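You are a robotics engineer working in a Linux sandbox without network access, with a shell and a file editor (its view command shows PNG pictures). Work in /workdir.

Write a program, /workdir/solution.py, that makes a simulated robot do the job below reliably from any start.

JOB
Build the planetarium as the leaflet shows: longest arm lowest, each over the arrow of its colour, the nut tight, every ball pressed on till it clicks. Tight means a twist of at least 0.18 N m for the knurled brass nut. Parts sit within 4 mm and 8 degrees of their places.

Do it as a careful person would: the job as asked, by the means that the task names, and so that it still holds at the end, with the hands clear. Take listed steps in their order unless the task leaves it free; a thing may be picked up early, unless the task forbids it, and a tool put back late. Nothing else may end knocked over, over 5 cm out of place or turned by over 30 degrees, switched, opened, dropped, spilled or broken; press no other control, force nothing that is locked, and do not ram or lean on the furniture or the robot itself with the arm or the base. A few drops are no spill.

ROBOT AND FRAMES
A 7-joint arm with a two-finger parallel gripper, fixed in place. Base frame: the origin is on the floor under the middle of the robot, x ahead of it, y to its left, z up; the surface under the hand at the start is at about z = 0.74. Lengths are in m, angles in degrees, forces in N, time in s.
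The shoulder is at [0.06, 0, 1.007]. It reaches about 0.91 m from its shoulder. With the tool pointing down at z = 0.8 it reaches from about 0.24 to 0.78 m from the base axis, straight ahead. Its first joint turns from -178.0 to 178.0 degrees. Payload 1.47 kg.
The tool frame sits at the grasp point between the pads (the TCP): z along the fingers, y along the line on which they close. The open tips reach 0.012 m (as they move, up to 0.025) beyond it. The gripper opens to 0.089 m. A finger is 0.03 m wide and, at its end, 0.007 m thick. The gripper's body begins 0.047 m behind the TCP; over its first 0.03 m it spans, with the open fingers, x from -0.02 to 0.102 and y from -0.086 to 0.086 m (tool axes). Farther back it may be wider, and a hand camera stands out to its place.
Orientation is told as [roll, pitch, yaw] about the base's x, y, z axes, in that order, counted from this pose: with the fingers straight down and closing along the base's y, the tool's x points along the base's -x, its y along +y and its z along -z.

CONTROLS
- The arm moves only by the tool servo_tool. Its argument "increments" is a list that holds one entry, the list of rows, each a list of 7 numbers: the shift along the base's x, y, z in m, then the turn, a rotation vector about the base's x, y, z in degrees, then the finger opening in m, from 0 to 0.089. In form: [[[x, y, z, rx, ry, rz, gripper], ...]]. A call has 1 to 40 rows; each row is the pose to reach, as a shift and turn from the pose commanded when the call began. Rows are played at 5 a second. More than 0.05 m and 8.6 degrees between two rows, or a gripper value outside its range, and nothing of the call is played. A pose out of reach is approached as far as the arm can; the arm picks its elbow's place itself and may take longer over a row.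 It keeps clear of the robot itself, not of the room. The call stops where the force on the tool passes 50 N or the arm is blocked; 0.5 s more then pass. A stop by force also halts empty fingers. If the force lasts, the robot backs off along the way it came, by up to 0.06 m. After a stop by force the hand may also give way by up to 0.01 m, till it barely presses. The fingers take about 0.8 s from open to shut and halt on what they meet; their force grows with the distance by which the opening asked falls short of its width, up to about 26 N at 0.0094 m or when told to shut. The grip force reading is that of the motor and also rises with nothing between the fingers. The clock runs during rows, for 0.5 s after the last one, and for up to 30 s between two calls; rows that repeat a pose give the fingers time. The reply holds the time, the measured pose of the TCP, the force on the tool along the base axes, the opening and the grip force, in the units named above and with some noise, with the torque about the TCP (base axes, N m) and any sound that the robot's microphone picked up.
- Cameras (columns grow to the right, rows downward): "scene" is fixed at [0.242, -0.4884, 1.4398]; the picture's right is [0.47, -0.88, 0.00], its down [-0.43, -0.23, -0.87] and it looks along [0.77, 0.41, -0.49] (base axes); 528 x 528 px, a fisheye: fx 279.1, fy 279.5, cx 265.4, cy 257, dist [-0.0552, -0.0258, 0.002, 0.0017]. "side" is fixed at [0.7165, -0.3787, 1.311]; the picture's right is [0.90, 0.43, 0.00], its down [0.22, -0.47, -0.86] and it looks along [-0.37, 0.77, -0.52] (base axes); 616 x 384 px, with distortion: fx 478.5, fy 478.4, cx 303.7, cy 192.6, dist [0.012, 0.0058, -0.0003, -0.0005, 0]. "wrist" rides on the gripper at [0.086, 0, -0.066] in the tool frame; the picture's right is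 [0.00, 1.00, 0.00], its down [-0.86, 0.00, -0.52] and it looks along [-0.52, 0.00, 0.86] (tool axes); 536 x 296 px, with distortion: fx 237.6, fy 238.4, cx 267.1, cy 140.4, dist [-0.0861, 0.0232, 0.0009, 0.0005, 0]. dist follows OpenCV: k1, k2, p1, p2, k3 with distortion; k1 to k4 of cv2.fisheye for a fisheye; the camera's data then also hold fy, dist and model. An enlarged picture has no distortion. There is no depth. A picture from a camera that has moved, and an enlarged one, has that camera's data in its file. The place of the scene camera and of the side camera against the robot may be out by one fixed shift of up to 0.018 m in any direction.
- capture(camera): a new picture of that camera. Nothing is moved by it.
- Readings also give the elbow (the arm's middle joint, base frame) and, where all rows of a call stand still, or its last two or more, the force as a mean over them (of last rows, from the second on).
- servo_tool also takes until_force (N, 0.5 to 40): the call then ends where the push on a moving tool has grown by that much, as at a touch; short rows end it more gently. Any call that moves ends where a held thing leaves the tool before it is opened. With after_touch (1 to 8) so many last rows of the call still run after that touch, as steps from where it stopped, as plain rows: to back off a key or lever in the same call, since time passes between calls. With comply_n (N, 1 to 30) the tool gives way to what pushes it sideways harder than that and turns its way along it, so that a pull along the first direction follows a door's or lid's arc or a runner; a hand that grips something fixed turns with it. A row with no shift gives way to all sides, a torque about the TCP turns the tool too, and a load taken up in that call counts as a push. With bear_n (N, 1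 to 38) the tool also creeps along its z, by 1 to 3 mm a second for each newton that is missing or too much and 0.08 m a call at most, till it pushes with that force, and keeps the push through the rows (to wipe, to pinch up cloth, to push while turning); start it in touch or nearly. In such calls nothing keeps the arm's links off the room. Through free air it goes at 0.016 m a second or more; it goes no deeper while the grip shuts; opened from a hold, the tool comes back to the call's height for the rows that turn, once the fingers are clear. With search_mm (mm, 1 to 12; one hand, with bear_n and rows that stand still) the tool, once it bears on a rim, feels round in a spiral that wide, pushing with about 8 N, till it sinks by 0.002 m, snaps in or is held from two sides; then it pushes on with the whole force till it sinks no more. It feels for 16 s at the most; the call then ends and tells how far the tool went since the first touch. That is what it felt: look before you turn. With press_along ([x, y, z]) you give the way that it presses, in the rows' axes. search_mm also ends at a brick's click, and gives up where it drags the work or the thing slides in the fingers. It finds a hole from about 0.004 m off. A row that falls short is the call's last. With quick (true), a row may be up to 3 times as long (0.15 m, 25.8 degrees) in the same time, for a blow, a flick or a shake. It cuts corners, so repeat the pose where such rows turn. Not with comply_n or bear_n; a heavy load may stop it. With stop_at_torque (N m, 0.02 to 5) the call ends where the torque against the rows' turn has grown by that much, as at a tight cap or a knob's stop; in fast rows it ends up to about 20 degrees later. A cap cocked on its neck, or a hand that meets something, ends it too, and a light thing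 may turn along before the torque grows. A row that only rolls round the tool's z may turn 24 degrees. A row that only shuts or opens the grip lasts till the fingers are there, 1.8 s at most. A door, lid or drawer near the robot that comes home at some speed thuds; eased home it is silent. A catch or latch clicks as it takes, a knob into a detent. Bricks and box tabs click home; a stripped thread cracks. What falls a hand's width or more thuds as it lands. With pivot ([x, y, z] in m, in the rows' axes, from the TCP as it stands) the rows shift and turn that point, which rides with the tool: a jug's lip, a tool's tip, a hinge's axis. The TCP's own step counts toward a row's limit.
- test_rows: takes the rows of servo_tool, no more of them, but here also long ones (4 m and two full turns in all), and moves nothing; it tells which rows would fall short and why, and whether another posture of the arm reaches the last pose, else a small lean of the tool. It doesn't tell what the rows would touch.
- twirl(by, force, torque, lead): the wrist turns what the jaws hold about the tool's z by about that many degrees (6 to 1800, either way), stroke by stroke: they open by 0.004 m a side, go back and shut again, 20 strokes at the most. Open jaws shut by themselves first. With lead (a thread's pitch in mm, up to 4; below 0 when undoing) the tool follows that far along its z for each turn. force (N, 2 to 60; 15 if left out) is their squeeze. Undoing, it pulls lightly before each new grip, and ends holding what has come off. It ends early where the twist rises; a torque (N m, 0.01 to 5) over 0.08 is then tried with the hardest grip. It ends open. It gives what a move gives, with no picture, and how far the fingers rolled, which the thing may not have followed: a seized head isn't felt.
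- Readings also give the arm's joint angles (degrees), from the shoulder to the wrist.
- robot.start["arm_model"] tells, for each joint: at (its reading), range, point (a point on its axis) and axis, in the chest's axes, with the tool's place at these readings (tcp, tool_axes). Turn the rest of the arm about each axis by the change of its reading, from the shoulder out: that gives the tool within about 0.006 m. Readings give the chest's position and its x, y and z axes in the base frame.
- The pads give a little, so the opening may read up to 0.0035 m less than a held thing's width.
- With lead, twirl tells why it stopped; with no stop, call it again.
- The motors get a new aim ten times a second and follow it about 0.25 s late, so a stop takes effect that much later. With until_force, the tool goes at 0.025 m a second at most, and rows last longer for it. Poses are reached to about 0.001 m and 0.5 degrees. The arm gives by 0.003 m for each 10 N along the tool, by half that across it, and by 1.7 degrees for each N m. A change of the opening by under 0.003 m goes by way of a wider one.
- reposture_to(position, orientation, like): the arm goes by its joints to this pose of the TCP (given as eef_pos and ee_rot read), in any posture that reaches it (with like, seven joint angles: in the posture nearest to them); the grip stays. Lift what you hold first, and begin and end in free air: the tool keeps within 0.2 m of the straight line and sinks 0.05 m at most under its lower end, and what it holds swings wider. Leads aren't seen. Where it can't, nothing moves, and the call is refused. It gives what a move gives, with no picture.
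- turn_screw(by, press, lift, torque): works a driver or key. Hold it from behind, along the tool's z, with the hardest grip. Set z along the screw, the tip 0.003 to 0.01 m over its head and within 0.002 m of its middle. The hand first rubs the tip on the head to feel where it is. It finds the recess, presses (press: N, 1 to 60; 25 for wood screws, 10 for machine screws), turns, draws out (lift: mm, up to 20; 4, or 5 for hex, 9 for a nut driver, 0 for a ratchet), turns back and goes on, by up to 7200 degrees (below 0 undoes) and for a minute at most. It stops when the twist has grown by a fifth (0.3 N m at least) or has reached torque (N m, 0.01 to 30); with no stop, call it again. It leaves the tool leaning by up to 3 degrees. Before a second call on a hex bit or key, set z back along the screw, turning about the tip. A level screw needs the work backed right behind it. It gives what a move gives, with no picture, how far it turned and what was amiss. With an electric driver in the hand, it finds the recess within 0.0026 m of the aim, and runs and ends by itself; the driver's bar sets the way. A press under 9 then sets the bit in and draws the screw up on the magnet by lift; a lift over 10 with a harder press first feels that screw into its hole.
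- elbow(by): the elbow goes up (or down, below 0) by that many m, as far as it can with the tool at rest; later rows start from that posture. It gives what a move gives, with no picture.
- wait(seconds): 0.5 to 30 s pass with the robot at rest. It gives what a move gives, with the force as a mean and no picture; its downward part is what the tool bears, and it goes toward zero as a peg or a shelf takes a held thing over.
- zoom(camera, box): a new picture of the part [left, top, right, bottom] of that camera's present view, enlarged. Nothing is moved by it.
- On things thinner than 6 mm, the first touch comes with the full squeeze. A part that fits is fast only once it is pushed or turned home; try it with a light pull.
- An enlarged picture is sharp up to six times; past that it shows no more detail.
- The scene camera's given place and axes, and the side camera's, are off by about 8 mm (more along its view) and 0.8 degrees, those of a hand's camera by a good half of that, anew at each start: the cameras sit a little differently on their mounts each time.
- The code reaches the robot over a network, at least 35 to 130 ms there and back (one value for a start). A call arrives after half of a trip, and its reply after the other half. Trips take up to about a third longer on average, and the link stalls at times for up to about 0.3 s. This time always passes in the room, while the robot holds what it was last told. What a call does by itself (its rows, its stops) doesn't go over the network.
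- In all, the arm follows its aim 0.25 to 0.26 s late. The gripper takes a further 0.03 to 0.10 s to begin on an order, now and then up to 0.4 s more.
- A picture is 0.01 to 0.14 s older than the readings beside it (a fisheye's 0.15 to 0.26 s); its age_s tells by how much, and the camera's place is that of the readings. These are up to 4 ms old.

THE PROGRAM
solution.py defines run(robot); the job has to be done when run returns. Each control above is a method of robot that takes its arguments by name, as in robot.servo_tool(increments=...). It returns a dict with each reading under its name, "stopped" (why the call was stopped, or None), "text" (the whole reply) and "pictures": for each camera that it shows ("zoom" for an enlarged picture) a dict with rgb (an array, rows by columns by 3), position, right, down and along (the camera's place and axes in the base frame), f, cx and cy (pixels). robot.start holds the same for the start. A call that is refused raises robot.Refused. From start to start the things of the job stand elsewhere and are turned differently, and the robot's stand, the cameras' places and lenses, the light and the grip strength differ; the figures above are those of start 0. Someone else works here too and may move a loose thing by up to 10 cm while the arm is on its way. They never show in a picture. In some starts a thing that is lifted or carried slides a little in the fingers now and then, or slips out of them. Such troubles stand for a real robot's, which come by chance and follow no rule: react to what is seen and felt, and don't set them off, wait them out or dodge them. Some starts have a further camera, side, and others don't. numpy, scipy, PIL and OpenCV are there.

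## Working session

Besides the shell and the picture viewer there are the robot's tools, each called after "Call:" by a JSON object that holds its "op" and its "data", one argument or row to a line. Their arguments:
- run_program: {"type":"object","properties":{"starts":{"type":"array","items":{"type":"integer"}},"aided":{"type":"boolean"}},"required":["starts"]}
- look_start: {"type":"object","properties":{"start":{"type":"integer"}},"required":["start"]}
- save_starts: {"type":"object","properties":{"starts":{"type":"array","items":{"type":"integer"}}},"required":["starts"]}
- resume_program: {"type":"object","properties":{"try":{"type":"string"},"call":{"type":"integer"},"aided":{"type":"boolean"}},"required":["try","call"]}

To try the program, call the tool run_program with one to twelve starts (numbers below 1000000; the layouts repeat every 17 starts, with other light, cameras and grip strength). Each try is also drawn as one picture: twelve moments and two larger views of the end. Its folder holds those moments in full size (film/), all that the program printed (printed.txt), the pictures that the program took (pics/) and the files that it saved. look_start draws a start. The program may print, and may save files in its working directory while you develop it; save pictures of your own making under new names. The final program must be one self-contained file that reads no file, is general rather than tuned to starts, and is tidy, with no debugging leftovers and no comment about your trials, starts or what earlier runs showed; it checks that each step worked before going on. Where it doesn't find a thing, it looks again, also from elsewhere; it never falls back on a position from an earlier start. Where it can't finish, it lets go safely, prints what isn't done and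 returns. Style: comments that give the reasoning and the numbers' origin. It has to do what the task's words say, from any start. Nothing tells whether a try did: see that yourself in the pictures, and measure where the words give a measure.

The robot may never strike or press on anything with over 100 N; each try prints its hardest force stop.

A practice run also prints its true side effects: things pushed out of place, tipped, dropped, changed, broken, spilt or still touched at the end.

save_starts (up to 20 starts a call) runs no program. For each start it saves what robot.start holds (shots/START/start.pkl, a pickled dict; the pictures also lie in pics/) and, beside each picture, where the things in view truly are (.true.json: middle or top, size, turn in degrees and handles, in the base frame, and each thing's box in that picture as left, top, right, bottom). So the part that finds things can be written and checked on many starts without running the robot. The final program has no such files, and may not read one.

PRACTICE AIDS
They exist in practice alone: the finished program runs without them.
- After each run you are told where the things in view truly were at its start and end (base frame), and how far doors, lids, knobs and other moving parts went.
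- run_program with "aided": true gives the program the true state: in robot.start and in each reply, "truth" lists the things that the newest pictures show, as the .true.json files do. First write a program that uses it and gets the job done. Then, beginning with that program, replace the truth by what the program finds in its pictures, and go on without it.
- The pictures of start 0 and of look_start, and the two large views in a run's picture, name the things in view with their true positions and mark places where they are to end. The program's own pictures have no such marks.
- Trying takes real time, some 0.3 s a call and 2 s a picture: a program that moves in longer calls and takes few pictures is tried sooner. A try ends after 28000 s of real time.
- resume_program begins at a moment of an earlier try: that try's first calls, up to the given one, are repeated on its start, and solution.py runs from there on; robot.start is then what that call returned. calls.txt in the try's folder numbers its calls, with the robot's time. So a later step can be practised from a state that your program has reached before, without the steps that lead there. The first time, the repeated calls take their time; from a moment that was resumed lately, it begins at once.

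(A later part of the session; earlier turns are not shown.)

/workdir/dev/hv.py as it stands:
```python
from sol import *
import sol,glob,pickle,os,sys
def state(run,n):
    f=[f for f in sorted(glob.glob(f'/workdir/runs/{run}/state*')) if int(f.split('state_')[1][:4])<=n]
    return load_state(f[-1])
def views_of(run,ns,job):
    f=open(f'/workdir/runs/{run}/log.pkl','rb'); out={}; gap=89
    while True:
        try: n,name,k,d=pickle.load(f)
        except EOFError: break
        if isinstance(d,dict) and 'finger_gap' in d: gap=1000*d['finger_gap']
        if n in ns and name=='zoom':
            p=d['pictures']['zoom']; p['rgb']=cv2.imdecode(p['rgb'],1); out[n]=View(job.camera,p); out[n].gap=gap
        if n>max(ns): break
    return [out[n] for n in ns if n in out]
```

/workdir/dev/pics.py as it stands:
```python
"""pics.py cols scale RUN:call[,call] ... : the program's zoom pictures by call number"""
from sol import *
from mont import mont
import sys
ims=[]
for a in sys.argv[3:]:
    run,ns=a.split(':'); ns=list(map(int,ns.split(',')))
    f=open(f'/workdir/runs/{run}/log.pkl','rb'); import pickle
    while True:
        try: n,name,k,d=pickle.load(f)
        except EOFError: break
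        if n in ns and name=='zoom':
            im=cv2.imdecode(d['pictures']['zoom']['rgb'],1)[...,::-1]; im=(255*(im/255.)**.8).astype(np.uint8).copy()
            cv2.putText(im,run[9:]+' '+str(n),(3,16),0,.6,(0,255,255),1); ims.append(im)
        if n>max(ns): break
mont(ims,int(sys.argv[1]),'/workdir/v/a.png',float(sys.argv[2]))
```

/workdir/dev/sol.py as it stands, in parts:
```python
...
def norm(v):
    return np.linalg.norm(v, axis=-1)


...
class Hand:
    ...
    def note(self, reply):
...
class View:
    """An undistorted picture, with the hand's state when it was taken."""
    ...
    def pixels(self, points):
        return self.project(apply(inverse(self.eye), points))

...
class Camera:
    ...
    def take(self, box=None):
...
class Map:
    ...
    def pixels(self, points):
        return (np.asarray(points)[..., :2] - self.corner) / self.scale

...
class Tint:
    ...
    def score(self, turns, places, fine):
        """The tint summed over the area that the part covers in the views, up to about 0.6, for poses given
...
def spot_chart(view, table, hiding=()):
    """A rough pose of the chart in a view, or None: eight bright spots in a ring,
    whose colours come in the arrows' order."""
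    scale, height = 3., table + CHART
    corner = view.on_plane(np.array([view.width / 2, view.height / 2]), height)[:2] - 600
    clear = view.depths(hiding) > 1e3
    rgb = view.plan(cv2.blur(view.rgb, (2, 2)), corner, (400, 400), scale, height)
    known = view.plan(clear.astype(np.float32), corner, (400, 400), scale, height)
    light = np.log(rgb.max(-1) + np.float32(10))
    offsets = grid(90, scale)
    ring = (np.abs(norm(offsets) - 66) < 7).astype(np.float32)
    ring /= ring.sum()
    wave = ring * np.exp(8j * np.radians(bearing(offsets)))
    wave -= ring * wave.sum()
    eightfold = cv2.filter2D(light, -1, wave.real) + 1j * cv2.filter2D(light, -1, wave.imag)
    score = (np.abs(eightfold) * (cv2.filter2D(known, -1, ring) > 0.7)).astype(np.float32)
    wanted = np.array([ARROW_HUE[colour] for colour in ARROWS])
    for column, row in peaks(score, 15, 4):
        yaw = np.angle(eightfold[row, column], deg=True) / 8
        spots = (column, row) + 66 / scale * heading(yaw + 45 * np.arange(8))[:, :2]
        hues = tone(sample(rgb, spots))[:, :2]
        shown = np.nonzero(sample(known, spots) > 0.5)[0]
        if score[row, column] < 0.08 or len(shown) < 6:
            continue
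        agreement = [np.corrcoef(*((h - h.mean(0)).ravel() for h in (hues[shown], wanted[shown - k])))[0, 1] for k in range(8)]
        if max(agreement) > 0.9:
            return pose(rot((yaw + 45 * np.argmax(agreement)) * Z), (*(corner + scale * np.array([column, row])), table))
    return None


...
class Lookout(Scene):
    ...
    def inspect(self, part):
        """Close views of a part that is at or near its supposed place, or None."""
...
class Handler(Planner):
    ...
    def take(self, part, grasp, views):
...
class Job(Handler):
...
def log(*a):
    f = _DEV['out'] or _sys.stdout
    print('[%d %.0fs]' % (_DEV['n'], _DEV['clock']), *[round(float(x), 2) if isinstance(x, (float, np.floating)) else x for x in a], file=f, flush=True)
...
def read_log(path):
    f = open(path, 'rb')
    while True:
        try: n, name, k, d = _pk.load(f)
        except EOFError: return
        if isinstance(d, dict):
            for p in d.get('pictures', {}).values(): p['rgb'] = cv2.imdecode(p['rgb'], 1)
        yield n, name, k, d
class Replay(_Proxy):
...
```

Call:
{"op": "run_program", "data": {
  "starts": [113,115,121,122,123,124,125,126,127,128,129,130]
}}

```text
start 113: the program ran to its end; ended at 1500 s after 792 calls; force stops 0; side effects: none; picture: runs/025_start113/film.png
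truly, at the start (base frame, m): star chart base middle [0.534, -0.095, 0.809], turned -120.0 degrees; blue planet arm middle [0.447, 0.168, 0.799], turned -56.0 degrees; teal planet arm middle [0.634, 0.153, 0.787], turned 100.0 degrees; yellow planet arm middle [0.55, 0.137, 0.787], turned 90.0 degrees; flat planet ring middle [0.457, -0.468, 0.758], turned -90.0 degrees; orange planet arm middle [0.278, -0.037, 0.775], turned 100.0 degrees; red planet arm middle [0.247, 0.218, 0.769], turned -96.0 degrees; green planet arm middle [0.592, 0.323, 0.765], turned 123.0 degrees; white planet arm middle [0.419, 0.299, 0.763], turned 10.0 degrees; brown planet arm middle [0.511, 0.418, 0.751], turned 33.0 degrees; blue planet middle [0.535, -0.541, 0.754], turned -177.0 degrees; teal planet middle [0.333, -0.48, 0.76], turned -160.0 degrees; yellow planet middle [0.266, -0.201, 0.757], turned 1.0 degrees; orange planet middle [0.315, -0.554, 0.76], turned 175.0 degrees; red planet middle [0.604, -0.404, 0.75], turned -32.0 degrees; green planet middle [0.247, -0.499, 0.752], turned 174.0 degrees
truly, at the end (base frame, m): star chart base middle [0.534, -0.095, 0.809], turned -120.0 degrees; blue planet arm middle [0.552, -0.161, 0.827], turned -74.0 degrees; teal planet arm middle [0.563, -0.042, 0.833], turned 61.0 degrees; yellow planet arm middle [0.482, -0.11, 0.839], turned -164.0 degrees; flat planet ring middle [0.422, -0.127, 0.894], turned 90.0 degrees; orange planet arm middle [0.574, -0.117, 0.845], turned -29.0 degrees; red planet arm middle [0.524, -0.058, 0.851], turned 105.0 degrees; green planet arm middle [0.527, -0.127, 0.859], turned -119.0 degrees; white planet arm middle [0.556, -0.089, 0.863], turned 15.0 degrees; brown planet arm middle [0.52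, -0.087, 0.869], turned 151.0 degrees; blue planet middle [0.573, -0.235, 0.889], turned -27.0 degrees; teal planet middle [0.598, 0.019, 0.889], turned -114.0 degrees; yellow planet middle [0.422, -0.126, 0.892], turned 31.0 degrees; orange planet middle [0.622, -0.144, 0.895], turned -155.0 degrees; red planet middle [0.511, -0.012, 0.884], turned -50.0 degrees; green planet middle [0.499, -0.157, 0.886], turned 174.0 degrees
red planet: it is no longer there
The planetarium is built.

start 115: the program ran to its end; ended at 1491 s after 749 calls; force stops 0; side effects: none; picture: runs/025_start115/film.png
truly, at the start (base frame, m): star chart base middle [0.643, 0.136, 0.809], turned 88.0 degrees; blue planet arm middle [0.503, 0.412, 0.799], turned 90.0 degrees; teal planet arm middle [0.435, 0.404, 0.793], turned 90.0 degrees; yellow planet arm middle [0.633, 0.274, 0.781], turned -3.0 degrees; flat planet ring middle [0.559, -0.205, 0.758], turned -90.0 degrees; orange planet arm middle [0.59, 0.438, 0.781], turned -121.0 degrees; red planet arm middle [0.533, 0.543, 0.775], turned 164.0 degrees; green planet arm middle [0.754, 0.495, 0.765], turned -167.0 degrees; white planet arm middle [0.473, 0.631, 0.757], turned 30.0 degrees; brown planet arm middle [0.599, 0.674, 0.751], turned -25.0 degrees; blue planet middle [0.574, 0.011, 0.754], turned 4.0 degrees; teal planet middle [0.409, 0.078, 0.754], turned 161.0 degrees; yellow planet middle [0.471, 0.058, 0.757], turned 65.0 degrees; orange planet middle [0.353, -0.247, 0.76], turned -40.0 degrees; red planet middle [0.392, -0.082, 0.756], turned -173.0 degrees; green planet middle [0.47, 0.234, 0.752], turned -59.0 degrees
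truly, at the end (base frame, m): star chart base middle [0.643, 0.136, 0.809], turned 88.0 degrees; blue planet arm middle [0.596, 0.185, 0.827], turned 134.0 degrees; teal planet arm middle [0.641, 0.075, 0.833], turned -91.0 degrees; yellow planet arm middle [0.682, 0.172, 0.839], turned 44.0 degrees; flat planet ring middle [0.727, 0.215, 0.894], turned -75.0 degrees; orange planet arm middle [0.597, 0.136, 0.845], turned 179.0 degrees; red planet arm middle [0.669, 0.108, 0.851], turned -47.0 degrees; green planet arm middle [0.634, 0.167, 0.859], turned 88.0 degrees; white planet arm middle [0.626, 0.119, 0.863], turned -137.0 degrees; brown planet arm middle [0.659, 0.135, 0.869], turned -1.0 degrees; blue planet middle [0.542, 0.242, 0.889], turned 153.0 degrees; teal planet middle [0.64, 0.005, 0.889], turned -170.0 degrees; yellow planet middle [0.727, 0.215, 0.892], turned -175.0 degrees; orange planet middle [0.542, 0.138, 0.895], turned 21.0 degrees; red planet middle [0.702, 0.073, 0.884], turned -86.0 degrees; green planet middle [0.645, 0.206, 0.886], turned -29.0 degrees
The planetarium is built.

start 121: the program ran to its end; ended at 1376 s after 727 calls; force stops 0; side effects: none; picture: runs/025_start121/film.png
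truly, at the start (base frame, m): star chart base middle [0.632, -0.011, 0.809], turned -90.0 degrees; blue planet arm middle [0.649, 0.113, 0.793], turned -1.0 degrees; teal planet arm middle [0.471, 0.129, 0.787], turned -170.0 degrees; yellow planet arm middle [0.745, 0.286, 0.781], turned 101.0 degrees; flat planet ring middle [0.609, -0.355, 0.758], turned -90.0 degrees; orange planet arm middle [0.464, 0.03, 0.775], turned 156.0 degrees; red planet arm middle [0.649, 0.523, 0.769], turned 12.0 degrees; green planet arm middle [0.66, 0.387, 0.771], turned -91.0 degrees; white planet arm middle [0.454, 0.536, 0.757], turned -77.0 degrees; brown planet arm middle [0.609, 0.234, 0.757], turned -65.0 degrees; blue planet middle [0.45, -0.263, 0.76], turned 158.0 degrees; teal planet middle [0.404, -0.114, 0.754], turned -125.0 degrees; yellow planet middle [0.514, -0.198, 0.763], turned 149.0 degrees; orange planet middle [0.459, -0.435, 0.759], turned -26.0 degrees; red planet middle [0.587, -0.264, 0.756], turned 152.0 degrees; green planet middle [0.562, -0.133, 0.752], turned 178.0 degrees
truly, at the end (base frame, m): star chart base middle [0.632, -0.011, 0.809], turned -90.0 degrees; blue planet arm middle [0.681, -0.058, 0.827], turned -45.0 degrees; teal planet arm middle [0.631, 0.05, 0.833], turned 91.0 degrees; yellow planet arm middle [0.595, -0.049, 0.839], turned -135.0 degrees; flat planet ring middle [0.55, -0.093, 0.894], turned -120.0 degrees; orange planet arm middle [0.678, -0.01, 0.845], turned 0.0 degrees; red planet arm middle [0.605, 0.017, 0.851], turned 135.0 degrees; green planet arm middle [0.642, -0.041, 0.859], turned -90.0 degrees; white planet arm middle [0.648, 0.006, 0.863], turned 45.0 degrees; brown planet arm middle [0.616,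 -0.01, 0.869], turned -180.0 degrees; blue planet middle [0.736, -0.113, 0.889], turned -84.0 degrees; teal planet middle [0.63, 0.12, 0.889], turned -65.0 degrees; yellow planet middle [0.551, -0.093, 0.892], turned 134.0 degrees; orange planet middle [0.733, -0.01, 0.895], turned 36.0 degrees; red planet middle [0.571, 0.05, 0.884], turned -30.0 degrees; green planet middle [0.632, -0.081, 0.886], turned -138.0 degrees
green arm: it is no longer there
The planetarium is built.

start 122: the program ran to its end; ended at 1336 s after 723 calls; force stops 0; side effects: none; picture: runs/025_start122/film.png
truly, at the start (base frame, m): star chart base middle [0.511, -0.019, 0.809], turned 149.0 degrees; blue planet arm middle [0.403, 0.212, 0.799], turned 90.0 degrees; teal planet arm middle [0.306, 0.021, 0.787], turned 125.0 degrees; yellow planet arm middle [0.539, 0.197, 0.787], turned 90.0 degrees; flat planet ring middle [0.459, -0.405, 0.758], turned -90.0 degrees; orange planet arm middle [0.471, 0.189, 0.781], turned 90.0 degrees; red planet arm middle [0.407, 0.339, 0.775], turned -22.0 degrees; green planet arm middle [0.484, 0.474, 0.765], turned 76.0 degrees; white planet arm middle [0.339, 0.503, 0.757], turned 155.0 degrees; brown planet arm middle [0.322, 0.196, 0.757], turned 167.0 degrees; blue planet middle [0.351, -0.335, 0.76], turned 140.0 degrees; teal planet middle [0.263, -0.187, 0.754], turned 82.0 degrees; yellow planet middle [0.513, -0.489, 0.757], turned -8.0 degrees; orange planet middle [0.609, -0.292, 0.76], turned 40.0 degrees; red planet middle [0.238, -0.4, 0.75], turned 42.0 degrees; green planet middle [0.412, -0.478, 0.752], turned 71.0 degrees
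truly, at the end (base frame, m): star chart base middle [0.511, -0.019, 0.809], turned 149.0 degrees; blue planet arm middle [0.445, -0.035, 0.827], turned -166.0 degrees; teal planet arm middle [0.564, -0.05, 0.833], turned -30.0 degrees; yellow planet arm middle [0.498, 0.033, 0.839], turned 104.0 degrees; flat planet ring middle [0.482, 0.093, 0.894], turned 60.0 degrees; orange planet arm middle [0.488, -0.058, 0.845], turned -121.0 degrees; red planet arm middle [0.548, -0.01, 0.851], turned 14.0 degrees; green planet arm middle [0.48, -0.011, 0.859], turned 149.0 degrees; white planet arm middle [0.517, -0.042, 0.863], turned -77.0 degrees; brown planet arm middle [0.52, -0.005, 0.869], turned 59.0 degrees; blue planet middle [0.37, -0.054, 0.889], turned 127.0 degrees; teal planet middle [0.624, -0.085, 0.889], turned 128.0 degrees; yellow planet middle [0.483, 0.093, 0.892], turned 142.0 degrees; orange planet middle [0.46, -0.106, 0.895], turned 8.0 degrees; red planet middle [0.595, 0.002, 0.884], turned 44.0 degrees; green planet middle [0.451, 0.018, 0.886], turned -18.0 degrees
yellow planet: it did not click
The planetarium is built.

start 123: the program ran to its end; ended at 1294 s after 719 calls; force stops 0; side effects: none; picture: runs/025_start123/film.png
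truly, at the start (base frame, m): star chart base middle [0.352, 0.454, 0.809], turned -158.0 degrees; blue planet arm middle [0.1, 0.541, 0.799], turned 135.0 degrees; teal planet arm middle [0.057, 0.487, 0.793], turned 135.0 degrees; yellow planet arm middle [0.207, 0.626, 0.787], turned 135.0 degrees; flat planet ring middle [0.576, 0.144, 0.758], turned -45.0 degrees; orange planet arm middle [0.244, 0.73, 0.775], turned -53.0 degrees; red planet arm middle [-0.055, 0.765, 0.769], turned 168.0 degrees; green planet arm middle [0.099, 0.715, 0.771], turned -45.0 degrees; white planet arm middle [0.159, 0.309, 0.757], turned -44.0 degrees; brown planet arm middle [-0.015, 0.622, 0.757], turned -45.0 degrees; blue planet middle [0.621, 0.368, 0.751], turned 125.0 degrees; teal planet middle [0.568, 0.054, 0.754], turned -25.0 degrees; yellow planet middle [0.196, 0.364, 0.757], turned 137.0 degrees; orange planet middle [0.214, 0.225, 0.76], turned 83.0 degrees; red planet middle [0.621, 0.271, 0.75], turned 175.0 degrees; green planet middle [0.418, 0.214, 0.758], turned 125.0 degrees
truly, at the end (base frame, m): star chart base middle [0.352, 0.455, 0.809], turned -158.0 degrees; blue planet arm middle [0.326, 0.391, 0.827], turned -112.0 degrees; teal planet arm middle [0.408, 0.478, 0.833], turned 23.0 degrees; yellow planet arm middle [0.302, 0.475, 0.839], turned 158.0 degrees; flat planet ring middle [0.244, 0.499, 0.894], turned -31.0 degrees; orange planet arm middle [0.37, 0.412, 0.845], turned -67.0 degrees; red planet arm middle [0.367, 0.49, 0.851], turned 67.0 degrees; green planet arm middle [0.327, 0.434, 0.859], turned -158.0 degrees; white planet arm middle [0.373, 0.446, 0.863], turned -23.0 degrees; brown planet arm middle [0.346, 0.47, 0.869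], turned 112.0 degrees; blue planet middle [0.296, 0.32, 0.889], turned 143.0 degrees; teal planet middle [0.473, 0.505, 0.889], turned 156.0 degrees; yellow planet middle [0.245, 0.499, 0.892], turned 122.0 degrees; orange planet middle [0.391, 0.362, 0.895], turned 158.0 degrees; red planet middle [0.385, 0.534, 0.884], turned 115.0 degrees; green planet middle [0.286, 0.428, 0.886], turned 93.0 degrees
The planetarium is built.

start 124: the program ran to its end; ended at 1551 s after 805 calls; force stops 0; side effects: none; picture: runs/025_start124/film.png
truly, at the start (base frame, m): star chart base middle [0.438, 0.306, 0.809], turned -47.0 degrees; blue planet arm middle [0.206, 0.435, 0.799], turned 135.0 degrees; teal planet arm middle [0.238, 0.295, 0.787], turned -138.0 degrees; yellow planet arm middle [0.313, 0.52, 0.787], turned 135.0 degrees; flat planet ring middle [0.682, 0.038, 0.758], turned -45.0 degrees; orange planet arm middle [0.303, 0.203, 0.775], turned -78.0 degrees; red planet arm middle [0.229, 0.524, 0.775], turned -49.0 degrees; green planet arm middle [0.429, 0.532, 0.765], turned 149.0 degrees; white planet arm middle [0.257, 0.659, 0.757], turned 134.0 degrees; brown planet arm middle [-0.047, 0.528, 0.751], turned 157.0 degrees; blue planet middle [0.676, -0.075, 0.754], turned -117.0 degrees; teal planet middle [0.566, 0.214, 0.754], turned 9.0 degrees; yellow planet middle [0.668, -0.103, 0.757], turned -162.0 degrees; orange planet middle [0.469, 0.132, 0.76], turned 139.0 degrees; red planet middle [0.77, 0.194, 0.75], turned -113.0 degrees; green planet middle [0.613, 0.274, 0.752], turned 93.0 degrees
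truly, at the end (base frame, m): star chart base middle [0.437, 0.306, 0.809], turned -47.0 degrees; blue planet arm middle [0.506, 0.303, 0.827], turned -2.0 degrees; teal planet arm middle [0.396, 0.35, 0.833], turned 133.0 degrees; yellow planet arm middle [0.436, 0.252, 0.839], turned -92.0 degrees; flat planet ring middle [0.435, 0.189, 0.894], turned -165.0 degrees; orange planet arm middle [0.471, 0.337, 0.845], turned 43.0 degrees; red planet arm middle [0.399, 0.307, 0.851], turned 178.0 degrees; green planet arm middle [0.466, 0.29, 0.859], turned -47.0 degrees; white planet arm middle [0.438, 0.329, 0.863], turned 88.0 degrees; brown planet arm middle [0.426, 0.295, 0.869], turned -136.0 degrees; blue planet middle [0.583, 0.301, 0.889], turned -24.0 degrees; teal planet middle [0.348, 0.401, 0.889], turned 23.0 degrees; yellow planet middle [0.434, 0.19, 0.892], turned -141.0 degrees; orange planet middle [0.511, 0.374, 0.895], turned -141.0 degrees; red planet middle [0.352, 0.309, 0.884], turned -160.0 degrees; green planet middle [0.486, 0.253, 0.886], turned 155.0 degrees
white arm: it is no longer there
The planetarium is built.

start 125: the program ran to its end; ended at 1313 s after 715 calls; force stops 0; side effects: none; picture: runs/025_start125/film.png
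truly, at the start (base frame, m): star chart base middle [0.421, 0.302, 0.809], turned 46.0 degrees; blue planet arm middle [0.277, 0.527, 0.799], turned 153.0 degrees; teal planet arm middle [0.234, 0.452, 0.793], turned 135.0 degrees; yellow planet arm middle [0.531, 0.534, 0.781], turned -73.0 degrees; flat planet ring middle [0.752, 0.109, 0.758], turned -45.0 degrees; orange planet arm middle [0.273, 0.663, 0.781], turned 113.0 degrees; red planet arm middle [0.415, 0.689, 0.769], turned -50.0 degrees; green planet arm middle [0.071, 0.647, 0.765], turned 57.0 degrees; white planet arm middle [0.119, 0.533, 0.763], turned -45.0 degrees; brown planet arm middle [0.181, 0.752, 0.751], turned 111.0 degrees; blue planet middle [0.663, 0.073, 0.76], turned -16.0 degrees; teal planet middle [0.593, 0.07, 0.76], turned -12.0 degrees; yellow planet middle [0.569, -0.007, 0.757], turned 64.0 degrees; orange planet middle [0.81, 0.25, 0.76], turned 113.0 degrees; red planet middle [0.651, 0.293, 0.75], turned 29.0 degrees; green planet middle [0.471, 0.075, 0.752], turned -94.0 degrees
truly, at the end (base frame, m): star chart base middle [0.421, 0.302, 0.809], turned 46.0 degrees; blue planet arm middle [0.42, 0.37, 0.827], turned 91.0 degrees; teal planet arm middle [0.379, 0.258, 0.833], turned -134.0 degrees; yellow planet arm middle [0.474, 0.303, 0.839], turned 1.0 degrees; flat planet ring middle [0.537, 0.304, 0.894], turned 60.0 degrees; orange planet arm middle [0.388, 0.334, 0.845], turned 136.0 degrees; red planet arm middle [0.422, 0.263, 0.851], turned -89.0 degrees; green planet arm middle [0.435, 0.331, 0.859], turned 46.0 degrees; white planet arm middle [0.397, 0.301, 0.863], turned -179.0 degrees; brown planet arm middle [0.433, 0.291, 0.869], turned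 -42.0 degrees; blue planet middle [0.418, 0.448, 0.889], turned -18.0 degrees; teal planet middle [0.33, 0.207, 0.889], turned -42.0 degrees; yellow planet middle [0.537, 0.304, 0.892], turned 79.0 degrees; orange planet middle [0.348, 0.372, 0.895], turned -36.0 degrees; red planet middle [0.423, 0.216, 0.884], turned 125.0 degrees; green planet middle [0.47, 0.353, 0.886], turned -4.0 degrees
green arm: it is no longer there
The planetarium is built.

start 126: the program ran to its end; ended at 1246 s after 655 calls; force stops 0; side effects: none; picture: runs/025_start126/film.png
truly, at the start (base frame, m): star chart base middle [0.481, 0.334, 0.809], turned -44.0 degrees; blue planet arm middle [0.297, 0.26, 0.793], turned -48.0 degrees; teal planet arm middle [0.348, 0.387, 0.787], turned 41.0 degrees; yellow planet arm middle [0.229, 0.426, 0.787], turned 153.0 degrees; flat planet ring middle [0.717, 0.073, 0.758], turned -45.0 degrees; orange planet arm middle [0.354, 0.129, 0.775], turned -48.0 degrees; red planet arm middle [0.073, 0.654, 0.769], turned 66.0 degrees; green planet arm middle [0.331, 0.703, 0.765], turned 102.0 degrees; white planet arm middle [0.242, 0.629, 0.763], turned 101.0 degrees; brown planet arm middle [0.209, 0.787, 0.751], turned 58.0 degrees; blue planet middle [0.595, 0.249, 0.754], turned -4.0 degrees; teal planet middle [0.858, 0.133, 0.754], turned 4.0 degrees; yellow planet middle [0.53, 0.109, 0.763], turned -19.0 degrees; orange planet middle [0.675, 0.334, 0.76], turned -111.0 degrees; red planet middle [0.814, 0.066, 0.75], turned 137.0 degrees; green planet middle [0.706, 0.293, 0.752], turned 35.0 degrees
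truly, at the end (base frame, m): star chart base middle [0.481, 0.334, 0.809], turned -44.0 degrees; blue planet arm middle [0.549, 0.335, 0.827], turned 1.0 degrees; teal planet arm middle [0.437, 0.376, 0.833], turned 137.0 degrees; yellow planet arm middle [0.482, 0.28, 0.839], turned -89.0 degrees; flat planet ring middle [0.483, 0.218, 0.894], turned 45.0 degrees; orange planet arm middle [0.512, 0.367, 0.845], turned 46.0 degrees; red planet arm middle [0.442, 0.333, 0.851], turned -179.0 degrees; green planet arm middle [0.51, 0.319, 0.859], turned -44.0 degrees; white planet arm middle [0.48, 0.357, 0.863], turned 91.0 degrees; brown planet arm middle [0.469, 0.322, 0.869], turned -134.0 degrees; blue planet middle [0.626, 0.337, 0.889], turned 161.0 degrees; teal planet middle [0.386, 0.424, 0.889], turned -131.0 degrees; yellow planet middle [0.483, 0.218, 0.892], turned -64.0 degrees; orange planet middle [0.55, 0.407, 0.895], turned 84.0 degrees; red planet middle [0.395, 0.332, 0.884], turned -163.0 degrees; green planet middle [0.532, 0.284, 0.886], turned 139.0 degrees
The planetarium is built.

start 127: the program ran to its end; ended at 1438 s after 755 calls; force stops 0; side effects: none; picture: runs/025_start127/film.png
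truly, at the start (base frame, m): star chart base middle [0.364, 0.475, 0.809], turned -48.0 degrees; blue planet arm middle [0.155, 0.563, 0.799], turned 136.0 degrees; teal planet arm middle [0.23, 0.352, 0.787], turned 167.0 degrees; yellow planet arm middle [0.362, 0.653, 0.781], turned -44.0 degrees; flat planet ring middle [0.611, 0.179, 0.758], turned -45.0 degrees; orange planet arm middle [0.218, 0.597, 0.781], turned 136.0 degrees; red planet arm middle [0.231, 0.757, 0.769], turned -45.0 degrees; green planet arm middle [0.149, 0.737, 0.771], turned -44.0 degrees; white planet arm middle [0.029, 0.588, 0.763], turned 142.0 degrees; brown planet arm middle [0.032, 0.751, 0.751], turned 57.0 degrees; blue planet middle [0.513, 0.365, 0.754], turned -25.0 degrees; teal planet middle [0.527, 0.333, 0.759], turned 131.0 degrees; yellow planet middle [0.61, 0.416, 0.757], turned -6.0 degrees; orange planet middle [0.588, 0.03, 0.76], turned 63.0 degrees; red planet middle [0.548, 0.083, 0.755], turned 169.0 degrees; green planet middle [0.651, 0.281, 0.758], turned -62.0 degrees
truly, at the end (base frame, m): star chart base middle [0.364, 0.475, 0.809], turned -48.0 degrees; blue planet arm middle [0.432, 0.472, 0.827], turned -2.0 degrees; teal planet arm middle [0.323, 0.52, 0.833], turned 133.0 degrees; yellow planet arm middle [0.362, 0.421, 0.839], turned -92.0 degrees; flat planet ring middle [0.358, 0.359, 0.894], turned 0.0 degrees; orange planet arm middle [0.398, 0.506, 0.845], turned 43.0 degrees; red planet arm middle [0.325, 0.477, 0.851], turned 177.0 degrees; green planet arm middle [0.392, 0.459, 0.859], turned -48.0 degrees; white planet arm middle [0.365, 0.498, 0.863], turned 87.0 degrees; brown planet arm middle [0.352, 0.464, 0.869], turned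 -138.0 degrees; blue planet middle [0.51, 0.469, 0.889], turned 156.0 degrees; teal planet middle [0.275, 0.571, 0.889], turned 57.0 degrees; yellow planet middle [0.359, 0.359, 0.892], turned 84.0 degrees; orange planet middle [0.438, 0.543, 0.895], turned 33.0 degrees; red planet middle [0.278, 0.479, 0.884], turned 77.0 degrees; green planet middle [0.411, 0.423, 0.886], turned 59.0 degrees
sun: it is no longer there
The planetarium is built.

start 128: the program ran to its end; ended at 1435 s after 764 calls; force stops 0; side effects: none; picture: runs/025_start128/film.png
truly, at the start (base frame, m): star chart base middle [0.58, 0.057, 0.809], turned 2.0 degrees; blue planet arm middle [0.403, 0.262, 0.799], turned 90.0 degrees; teal planet arm middle [0.645, 0.323, 0.787], turned 72.0 degrees; yellow planet arm middle [0.539, 0.247, 0.787], turned 90.0 degrees; flat planet ring middle [0.459, -0.355, 0.758], turned -90.0 degrees; orange planet arm middle [0.416, -0.003, 0.775], turned -103.0 degrees; red planet arm middle [0.331, 0.329, 0.775], turned 76.0 degrees; green planet arm middle [0.421, 0.531, 0.765], turned -126.0 degrees; white planet arm middle [0.307, 0.522, 0.757], turned -114.0 degrees; brown planet arm middle [0.339, 0.222, 0.757], turned -41.0 degrees; blue planet middle [0.601, -0.096, 0.754], turned -26.0 degrees; teal planet middle [0.363, -0.484, 0.752], turned 25.0 degrees; yellow planet middle [0.355, -0.146, 0.757], turned -148.0 degrees; orange planet middle [0.375, -0.315, 0.766], turned 156.0 degrees; red planet middle [0.255, -0.156, 0.75], turned 10.0 degrees; green planet middle [0.428, -0.138, 0.752], turned 178.0 degrees
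truly, at the end (base frame, m): star chart base middle [0.58, 0.056, 0.809], turned 2.0 degrees; blue planet arm middle [0.626, 0.107, 0.827], turned 48.0 degrees; teal planet arm middle [0.519, 0.054, 0.833], turned -178.0 degrees; yellow planet arm middle [0.619, 0.019, 0.839], turned -44.0 degrees; flat planet ring middle [0.665, -0.025, 0.894], turned -135.0 degrees; orange planet arm middle [0.577, 0.102, 0.845], turned 94.0 degrees; red planet arm middle [0.553, 0.029, 0.851], turned -135.0 degrees; green planet arm middle [0.61, 0.068, 0.859], turned 2.0 degrees; white planet arm middle [0.563, 0.072, 0.863], turned 138.0 degrees; brown planet arm middle [0.581, 0.04, 0.869], turned -86.0 degrees; blue planet middle [0.677, 0.165, 0.889], turned -55.0 degrees; teal planet middle [0.449, 0.052, 0.889], turned 117.0 degrees; yellow planet middle [0.664, -0.024, 0.892], turned -178.0 degrees; orange planet middle [0.573, 0.157, 0.895], turned -85.0 degrees; red planet middle [0.52, -0.005, 0.884], turned -50.0 degrees; green planet middle [0.651, 0.059, 0.886], turned -91.0 degrees
The planetarium is built.

start 129: the program ran to its end; ended at 1688 s after 917 calls; force stops 0; side effects: none; picture: runs/025_start129/film.png
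truly, at the start (base frame, m): star chart base middle [0.407, 0.406, 0.809], turned -45.0 degrees; blue planet arm middle [0.021, 0.478, 0.793], turned -53.0 degrees; teal planet arm middle [0.258, 0.33, 0.787], turned -42.0 degrees; yellow planet arm middle [0.406, 0.615, 0.781], turned -47.0 degrees; flat planet ring middle [0.646, 0.144, 0.758], turned -45.0 degrees; orange planet arm middle [0.289, 0.483, 0.775], turned 37.0 degrees; red planet arm middle [0.126, 0.682, 0.775], turned -93.0 degrees; green planet arm middle [0.314, 0.774, 0.765], turned -179.0 degrees; white planet arm middle [0.189, 0.527, 0.763], turned -77.0 degrees; brown planet arm middle [0.075, 0.532, 0.757], turned 180.0 degrees; blue planet middle [0.692, 0.079, 0.754], turned -8.0 degrees; teal planet middle [0.402, 0.216, 0.754], turned -100.0 degrees; yellow planet middle [0.599, 0.262, 0.761], turned 30.0 degrees; orange planet middle [0.501, 0.217, 0.766], turned 71.0 degrees; red planet middle [0.363, 0.283, 0.75], turned -125.0 degrees; green planet middle [0.755, 0.145, 0.752], turned -65.0 degrees
truly, at the end (base frame, m): star chart base middle [0.407, 0.406, 0.809], turned -46.0 degrees; blue planet arm middle [0.475, 0.405, 0.827], turned 0.0 degrees; teal planet arm middle [0.364, 0.45, 0.833], turned 134.0 degrees; yellow planet arm middle [0.406, 0.353, 0.839], turned -90.0 degrees; flat planet ring middle [0.405, 0.29, 0.894], turned 45.0 degrees; orange planet arm middle [0.44, 0.438, 0.845], turned 44.0 degrees; red planet arm middle [0.368, 0.407, 0.851], turned 179.0 degrees; green planet arm middle [0.436, 0.391, 0.859], turned -46.0 degrees; white planet arm middle [0.407, 0.43, 0.863], turned 88.0 degrees; brown planet arm middle [0.395, 0.395, 0.869], turned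 -136.0 degrees; blue planet middle [0.553, 0.405, 0.889], turned 6.0 degrees; teal planet middle [0.315, 0.5, 0.889], turned 34.0 degrees; yellow planet middle [0.406, 0.29, 0.892], turned -51.0 degrees; orange planet middle [0.479, 0.477, 0.895], turned 117.0 degrees; red planet middle [0.321, 0.408, 0.884], turned -153.0 degrees; green planet middle [0.456, 0.355, 0.886], turned -156.0 degrees
nut: it did not come up
The planetarium is built.

start 130: the program ran to its end; ended at 5 s after 5 calls; force stops 0; side effects: none; picture: runs/025_start130/film.png
truly, at the start (base frame, m): star chart base middle [0.534, -0.095, 0.809], turned -120.0 degrees; blue planet arm middle [0.447, 0.168, 0.799], turned -56.0 degrees; teal planet arm middle [0.634, 0.153, 0.787], turned 100.0 degrees; yellow planet arm middle [0.55, 0.137, 0.787], turned 90.0 degrees; flat planet ring middle [0.457, -0.468, 0.758], turned -90.0 degrees; orange planet arm middle [0.278, -0.037, 0.775], turned 100.0 degrees; red planet arm middle [0.247, 0.218, 0.769], turned -96.0 degrees; green planet arm middle [0.592, 0.323, 0.765], turned 123.0 degrees; white planet arm middle [0.419, 0.299, 0.763], turned 10.0 degrees; brown planet arm middle [0.511, 0.418, 0.751], turned 33.0 degrees; blue planet middle [0.535, -0.541, 0.754], turned -177.0 degrees; teal planet middle [0.333, -0.48, 0.76], turned -160.0 degrees; yellow planet middle [0.266, -0.201, 0.757], turned 1.0 degrees; orange planet middle [0.315, -0.554, 0.76], turned 175.0 degrees; red planet middle [0.604, -0.404, 0.75], turned -32.0 degrees; green planet middle [0.247, -0.499, 0.752], turned 174.0 degrees
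truly, at the end (base frame, m): star chart base middle [0.534, -0.095, 0.809], turned -120.0 degrees; blue planet arm middle [0.447, 0.168, 0.799], turned -56.0 degrees; teal planet arm middle [0.634, 0.153, 0.787], turned 100.0 degrees; yellow planet arm middle [0.55, 0.137, 0.787], turned 90.0 degrees; flat planet ring middle [0.457, -0.468, 0.758], turned -90.0 degrees; orange planet arm middle [0.278, -0.037, 0.775], turned 100.0 degrees; red planet arm middle [0.247, 0.218, 0.769], turned -96.0 degrees; green planet arm middle [0.592, 0.323, 0.765], turned 123.0 degrees; white planet arm middle [0.419, 0.299, 0.763], turned 10.0 degrees; brown planet arm middle [0.511, 0.418, 0.751], turned 33.0 degrees; blue planet middle [0.535, -0.541, 0.754], turned -177.0 degrees; teal planet middle [0.333, -0.48, 0.76], turned -160.0 degrees; yellow planet middle [0.266, -0.201, 0.757], turned 1.0 degrees; orange planet middle [0.315, -0.554, 0.76], turned 175.0 degrees; red planet middle [0.604, -0.404, 0.75], turned -32.0 degrees; green planet middle [0.247, -0.499, 0.752], turned 174.0 degrees
Stopped, as the camera could not be measured on the star chart. Not fitted: blue arm, teal arm, yellow arm, orange arm, red arm, green arm, white arm, brown arm, nut, sun, red planet, green planet, white planet, brown planet, moon, blue planet, teal planet, yellow planet, orange planet, ring
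```

```bash
cd /workdir; cat runs/025_start130/out.txt | cut -c1-220 | head -40; cat runs/025_start130/calls.txt | cut -c1-200; cat src/20_robot.py
```

```text
[1 0s] no IK for [ 377.51 -786.75  924.01]
[1 0s] no IK for [ 400.01 -807.57  942.38]
[1 0s] no IK for [  306.24 -1026.65  1037.32]
[1 0s] no IK for [  320.11 -1033.95  1039.9 ]
[1 0s] no IK for [  228.06 -1022.34   936.62]
[1 0s] no IK for [  265.93 -1027.52   969.16]
[1 0s] no IK for [ 491.64 -771.56  934.18]
[1 0s] no IK for [ 460.43 -778.32  946.81]
[1 0s] no IK for [ 303.23 -848.26  924.4 ]
[1 0s] no IK for [ 325.53 -839.15  936.13]
[1 0s] no IK for [ 648.12 -954.59  970.58]
[1 0s] no IK for [ 593.37 -989.1  1005.99]
[1 0s] no IK for [ 495.63 -935.11  934.6 ]
[1 0s] no IK for [ 489.58 -942.92  935.29]
[1 0s] no IK for [ 301.43 -770.62 1003.69]
[1 0s] no IK for [ 291.65 -813.77 1018.01]
[1 0s] no IK for [ 493.61 -742.92  940.59]
[1 0s] no IK for [ 501.07 -801.81  977.41]
[2 0s] no IK for [ 372.05 -783.51  924.01]
[2 0s] no IK for [ 394.46 -804.43  942.38]
[2 0s] no IK for [  299.69 -1023.08  1037.32]
[2 0s] no IK for [  313.53 -1030.45  1039.9 ]
[2 0s] no IK for [  221.53 -1018.42   936.62]
[2 0s] no IK for [  259.38 -1023.77   969.16]
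[2 0s] no IK for [ 486.25 -768.84  934.18]
[2 0s] no IK for [ 455.01 -775.46  946.81]
[2 0s] no IK for [ 297.5  -844.68  924.4 ]
[2 0s] no IK for [ 319.84 -835.67  936.13]
[2 0s] no IK for [ 641.9  -952.58  970.58]
[2 0s] no IK for [ 586.99 -986.84 1005.99]
[2 0s] no IK for [ 489.5 -932.4  934.6]
[2 0s] no IK for [ 483.41 -940.19  935.29]
[2 0s] no IK for [ 296.05 -767.04 1003.69]
[2 0s] no IK for [ 286.07 -810.14 1018.01]
[2 0s] no IK for [ 488.35 -740.21  940.59]
[2 0s] no IK for [ 495.54 -799.13  977.41]
[3 0s] no IK for [ 372.05 -783.51  924.01]
[3 0s] no IK for [ 394.46 -804.43  942.38]
[3 0s] no IK for [  299.7  -1023.08  1037.32]
[3 0s] no IK for [  313.53 -1030.45  1039.9 ]
1 0.2 s zoom
2 1.0 s zoom
3 2.0 s zoom
4 3.0 s test_rows
5 5.2 s servo_tool
# ------------------------------------------------------------------ the robot

OPEN = 89.
# The hand camera's nominal place in the tool frame (columns: right, down, along).
MOUNT = pose(rot(-31.09 * Y) @ rot(90 * Z), (86.4, 0, -66.3))


def finger_reach(gap):
    """How far the tips lie beyond the TCP: each finger swings on 55 mm links,
    which gives the stated 12 mm when open and 25 mm at most."""
    return np.sqrt(55 ** 2 - (gap / 2 - 9) ** 2) - 30


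def hand_boxes(gap):
    """The hand as boxes (x0, x1, y0, y1, z0, z1) in the tool frame, from the stated
    sizes and from pictures of it. The first four are the fingers."""
    g, tip = gap / 2, finger_reach(gap)
    elbow = 54 + 0.36 * gap
    side = [(-16, 16, g, g + 7, tip - 42, tip), (-10, 10, g + 7, g + 14, tip - 42, tip - 11),
            (-17, 17, min(g, 14), g + 22, -60, tip - 40), (-17, 17, g + 22, g + 36, -70, tip - 52),
            (-10, 10, 40, elbow, -100, tip - 58)]
    boxes = [b for x0, x1, y0, y1, z0, z1 in side
             for b in ((x0, x1, y0, y1, z0, z1), (x0, x1, -y1, -y0, z0, z1))]
    return np.array(boxes + [
        (-22, 31, -53, 53, -77, -47), (-38, 38, -53, 53, -150, -77),     # body
        (-57, -25, -19, 19, -118, -76),                                  # box on its back
        (68, 104, -16, 16, -86, -48),                                    # camera
        (55, 75, -7, 7, -106, -78), (35, 55, -7, 7, -125, -95),          # its stick
        (-48, 48, -55, 55, -290, -150)], float)                          # wrist


class Chain:
    """The arm's kinematics, from robot.start, for many postures at once."""

    def __init__(self, start):
        model = start["arm_model"]
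        chest = pose(np.array(start["chest axes"]).T, 1000 * np.array(start["chest position"]))
        self.points = apply(chest, 1000 * np.array(model["point"]))
        self.axes = unit(np.array(model["axis"]) @ chest[:3, :3].T)
        self.at = np.array(model["at"], float)
        self.tool = chest @ pose(rot(rotvec(np.array(model["tool_axes"]).T)),
                                 1000 * np.array(model["tcp"]))
        self.shoulder = self.points[0]
        # Plans keep 10 degrees off every stop. They also keep the elbow bent and the
        # wrist short of straight, where the joints would have to race.
        self.low, self.high = np.array(model["range"], float).T + [[10], [-10]]
        self.low[3], self.low[5] = 28, 8

    def forward(self, joints):
        """Tool poses, and each joint's point and axis."""
        n = len(joints)
        R, p = np.tile(np.eye(3), (n, 1, 1)), np.zeros((n, 3))
        points, axes = np.empty((n, 7, 3)), np.empty((n, 7, 3))
        turns = rot(((joints - self.at)[..., None] * self.axes).reshape(-1, 3)).reshape(n, 7, 3, 3)
        for j, (point, axis) in enumerate(zip(self.points, self.axes)):
            points[:, j], axes[:, j] = R @ point + p, R @ axis
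            R = R @ turns[:, j]
            p = points[:, j] - R @ point
        T = np.tile(np.eye(4), (n, 1, 1))
        T[:, :3, :3], T[:, :3, 3] = R, p
        return T @ self.tool, points, axes

    def solve(self, goals, near=None):
        """Joint angles for each tool pose, with the elbow as upright as may be,
        and whether the pose is reached."""
        goals = np.asarray(goals).reshape(-1, 4, 4)
        if near is None:
            q = np.tile([0., 10, 0, 100, 0, 70, 0], (len(goals), 1))
            q[:, 0] = bearing(goals[:, :3, 3] - 250 * goals[:, :3, 2] - self.shoulder)
            upright = np.array([swing(T[:3, 2], -Z) @ T[:3, 0] for T in goals])
            q[:, 6] = wrap(q[:, 0] - bearing(upright))
        else:
            q = np.broadcast_to(near, (len(goals), 7))
        q = np.clip(q, self.low, self.high)
        for step in range(24):
            T, points, axes = self.forward(q)
            # 4 mm count as much as one degree.
            miss = np.hstack([(goals[:, :3, 3] - T[:, :3, 3]) / 4,
                              rotvec(goals[:, :3, :3] @ T[:, :3, :3].transpose(0, 2, 1))])
            J = np.concatenate([np.cross(axes, T[:, None, :3, 3] - points) * np.pi / 720, axes], 2)
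            slope = (J @ miss[..., None])[..., 0]
            pull = 3e-3 if step < 17 else 0
            slope[:, 2] -= pull * q[:, 2]
            held = ((q <= self.low) & (slope < 0)) | ((q >= self.high) & (slope > 0))
            damping = 2e-3 + 1e4 * held + pull * (np.arange(7) == 2)
            H = J @ J.transpose(0, 2, 1) + damping[:, :, None] * np.eye(7)
            change = np.linalg.solve(H, slope[..., None])[..., 0]
            change /= np.maximum(1, np.abs(change).max(1, keepdims=True) / 20)
            q = np.clip(q + change, self.low, self.high)
        return q, norm(miss) < 0.15

    @staticmethod
    def strain(joints):
        """0 for an easy posture; grows with a swung elbow, a stretched arm or a flat wrist."""
        q = np.atleast_2d(joints)
        return (np.abs(q[:, 2]) / 40 + np.maximum(0, 45 - q[:, 3]) / 20
                + np.maximum(0, 25 - q[:, 5]) / 15 + np.maximum(0, np.abs(q[:, 6]) - 140) / 40
                + np.maximum(0, q[:, 3] - 160) / 15)


class Hand:
    """The robot's controls, in absolute poses."""

    def __init__(self, robot):
        self.robot = robot
        self.chain = Chain(robot.start)
        self.heard = ""
        self.note(robot.start)
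        self.aim = self.pose.copy()     # what the robot takes to be the commanded pose
        self.opening = OPEN

    def note(self, reply):
        turn = Rotation.from_euler("xyz", reply["ee_rot"], degrees=True).as_matrix()
        self.pose = pose(turn @ pointing_down(0), 1000 * np.array(reply["eef_pos"]))
        self.joints = np.array(reply["joint angles"], float)
        self.gap = 1000 * reply["finger_gap"]
        self.force = np.array(reply.get("mean force", reply["force"]), float)
        self.stopped = reply["stopped"] or ""
        self.text = reply["text"]
        self.heard += self.text.partition("heard:")[2].partition("\n")[0]

    def heard_snap(self):
        return "snap" in self.heard or "click" in self.heard

    def rows(self, poses):
        rows, last = [], np.zeros(3)
        for T in poses:
            turn = rotvec(T[:3, :3] @ self.aim[:3, :3].T)
            # A path that is only tested may go on past half a turn.
            last = turn if norm(turn - last) < 180 else turn - 360 * unit(turn)
            rows.append([*((T - self.aim)[:3, 3] / 1000).tolist(), *last.tolist(), float(self.opening / 1000)])
        return [rows]

    def play(self, poses, opening=None, rest=1, **options):
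        """Go through the poses, five a second. False if the robot stopped short."""
        if opening is not None:
            self.opening = float(np.clip(opening, 0, OPEN))
        poses = list(poses) + [poses[-1]] * rest
        while poses:
            # A row is a turn from the call's start, so a call stays well under half a turn.
            far = [i for i, T in enumerate(poses) if apart(self.aim, T)[1] > 165]
            count = min([40] + far)
            now, poses = poses[:count], poses[count:]
            self.note(self.robot.servo_tool(increments=self.rows(now), **options))
            short = self.stopped or "out of reach" in self.text
            if short or "bear_n" in options:
                self.aim = self.pose.copy()
                return not short
            self.aim = now[-1].copy()
        return True

    def line(self, goal, step=20., opening=None, rest=1, **options):
        """A straight move, step mm a row."""
        distance, angle = apart(self.aim, goal)
        n = max(1, int(np.ceil(max(distance / step, angle / 7))))
        poses = [between(self.aim, goal, (i + 1) / n) for i in range(n)]
        return self.play(poses, opening, rest, **options)

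    def reposture(self, goal, joints):
        """Go by the joints. A wide swing is made in parts, as the robot allows 0.2 m off the chord."""
        count = int(np.abs(joints - self.joints)[0] / 70) + 1
        postures = np.linspace(self.joints, joints, count + 1)[1:]
        for T, like in zip([*self.chain.forward(postures)[0][:-1], goal], postures):
            angles = Rotation.from_matrix(T[:3, :3] @ pointing_down(0)).as_euler("xyz", degrees=True)
            try:
                self.note(self.robot.reposture_to(position=(T[:3, 3] / 1000).tolist(),
                                                  orientation=angles.tolist(), like=like.tolist()))
            except self.robot.Refused:
                return False
            log("  reposture", self.joints, np.abs(like - self.joints).max())
            self.aim = self.pose.copy() if self.stopped else T.copy()
            if self.stopped:
                return False
        return True

    def grip(self, opening):
        return self.play([self.aim], opening, rest=2)

    def twirl(self, **how):
        self.note(self.robot.twirl(**how))
        self.aim, self.opening = self.pose.copy(), self.gap

    def settle(self, goal, within, tries=6):
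        """The joints stick and slip by some 0.5 mm at the tool, so close in on the
        goal by its reading; within is the sideways error that will do."""
        for _ in range(tries):
            miss = goal[:3, 3] - self.pose[:3, 3]
            distance, angle = apart(self.pose, goal)
            if norm(miss[:2]) < within and distance < within + 0.8 and angle < 0.5:
                return True
            self.trim(0.7)
            self.line(goal, 5)
        return False

    def trim(self, share):
        """At rest in free air, a steady gap between aim and reading is an error of the aim."""
        self.aim = between(self.aim, self.pose, share)

    def wait(self, seconds=0.5):
        self.note(self.robot.wait(seconds=seconds))

    def reaches(self, poses):
        """The robot's own verdict on a path."""
        picks = np.unique(np.linspace(0, len(poses) - 1, min(len(poses), 12)).round().astype(int))
        try:
            reply = self.robot.test_rows(increments=self.rows([poses[i] for i in picks]))
        except self.robot.Refused:
            return True
        return "would fall short" not in reply["text"]
```

```bash
cd /workdir/dev; python3 pics.py 1 2 025_start130:1; python3 - <<'EOF'
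from hv import *
r=Replay('/workdir/runs/025_start130')
j=Job(r); v=j.camera.take(); print(j.hand.pose, j.hand.chain.shoulder)
T=spot_chart(v,740.); print(T, v.pixels(T[:3,3]), v.pixels(np.array([534,-95,758.])))
EOF
```

```text
[[  -1.     0.     0.   182.4]
 [   0.     1.     0.  -406.2]
 [   0.     0.    -1.  1008.2]
 [   0.     0.     0.     1. ]] [  60.3   -0.1 1007.1]
[[   0.2    -0.98    0.    430.64]
 [   0.98    0.2     0.   -906.51]
 [   0.      0.      1.    740.  ]
 [   0.      0.      0.      1.  ]] [ 30.77 193.59] [403.67 232.24]
```

View /workdir/v/a.png

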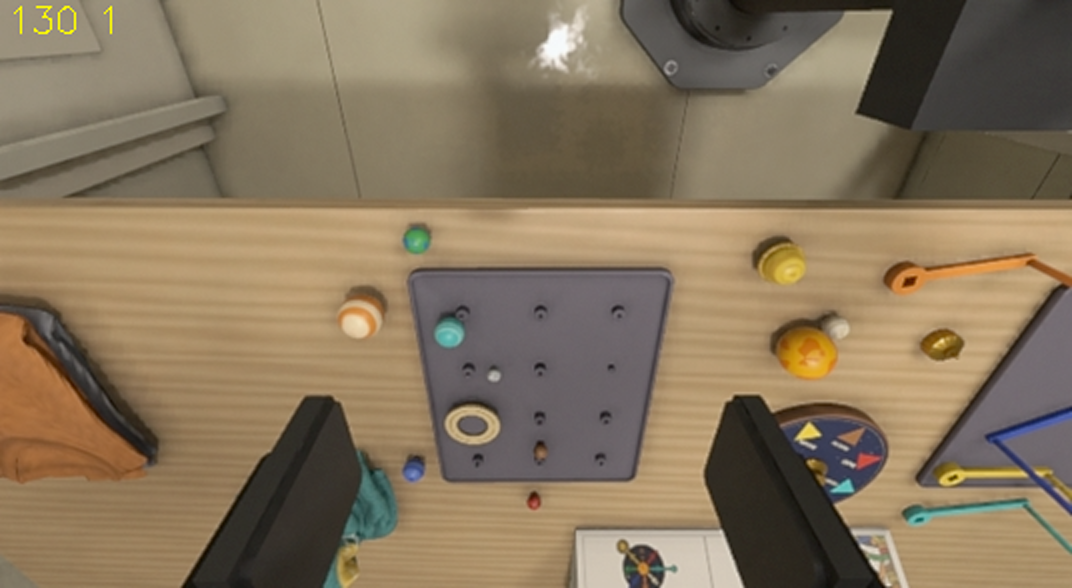

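```bash
cd /workdir/dev; cat > t8.py <<'EOF'
from hv import *
import inspect,re
from multiprocessing import Pool
src=inspect.getsource(sol.spot_chart).replace("        if max(agreement) > 0.9:","        k=int(np.argmax(agreement)); a=hues[shown]-hues[shown].mean(0); b=wanted[shown-k]-wanted[shown-k].mean(0); OUT.append((corner + scale * np.array([column, row]),max(agreement),float(np.sqrt((norm(a-b)**2).mean())),len(shown),float(score[row,column])))\n        if 0:")
def one(run):
    sol.OUT=[]; exec(src,sol.__dict__); sol.log=lambda *a:None
    m=re.search(r'calibrated \S+ \[(.*?)\]',open(run+'/out.txt').read())
    c=np.array(m.group(1).split(),float)[:2] if m else np.array([534,-95.])
    j=Job(Replay(run)); 
    for n,name,k,d in read_log(run+'/log.pkl'):
        if n>75: break
        if isinstance(d,dict) and 'eef_pos' in d: j.hand.note(d)
        if name=='zoom': sol.spot_chart(View(j.camera,d['pictures']['zoom']),740.)
    return [(norm(o[0]-c)<25,)+o[1:] for o in sol.OUT if o[1]>.75]
R=np.array(sum(Pool(2).map(one,sorted(glob.glob('/workdir/runs/02[45]_*'))),[]),float)
t=R[R[:,0]>0]; f=R[R[:,0]==0]
print(len(t),len(f)); print('true corr',np.percentile(t[:,1],[0,1,5,50]),'rms',np.percentile(t[t[:,1]>.9,2],[50,95,99,100]))
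print(f[np.argsort(-f[:,1])][:15])
EOF
python3 t8.py
```

```text
242 415
true corr [0.77 0.83 0.9  1.  ] rms [3.06 6.91 8.55 9.31]
[[ 0.    0.94  6.71  6.    0.17]
 [ 0.    0.94 16.28  6.    0.13]
 [ 0.    0.94 11.69  6.    0.17]
 [ 0.    0.93 12.52  6.    0.17]
 [ 0.    0.93 15.99  6.    0.14]
 [ 0.    0.92  9.83  6.    0.13]
 [ 0.    0.92  8.57  6.    0.14]
 [ 0.    0.92  9.67  6.    0.13]
 [ 0.    0.92  9.78  6.    0.13]
 [ 0.    0.91 16.51  6.    0.13]
 [ 0.    0.91 15.91  6.    0.14]
 [ 0.    0.9  14.05  6.    0.16]
 [ 0.    0.9  10.57  6.    0.16]
 [ 0.    0.9  10.45  6.    0.16]
 [ 0.    0.9  13.85  6.    0.09]]
```

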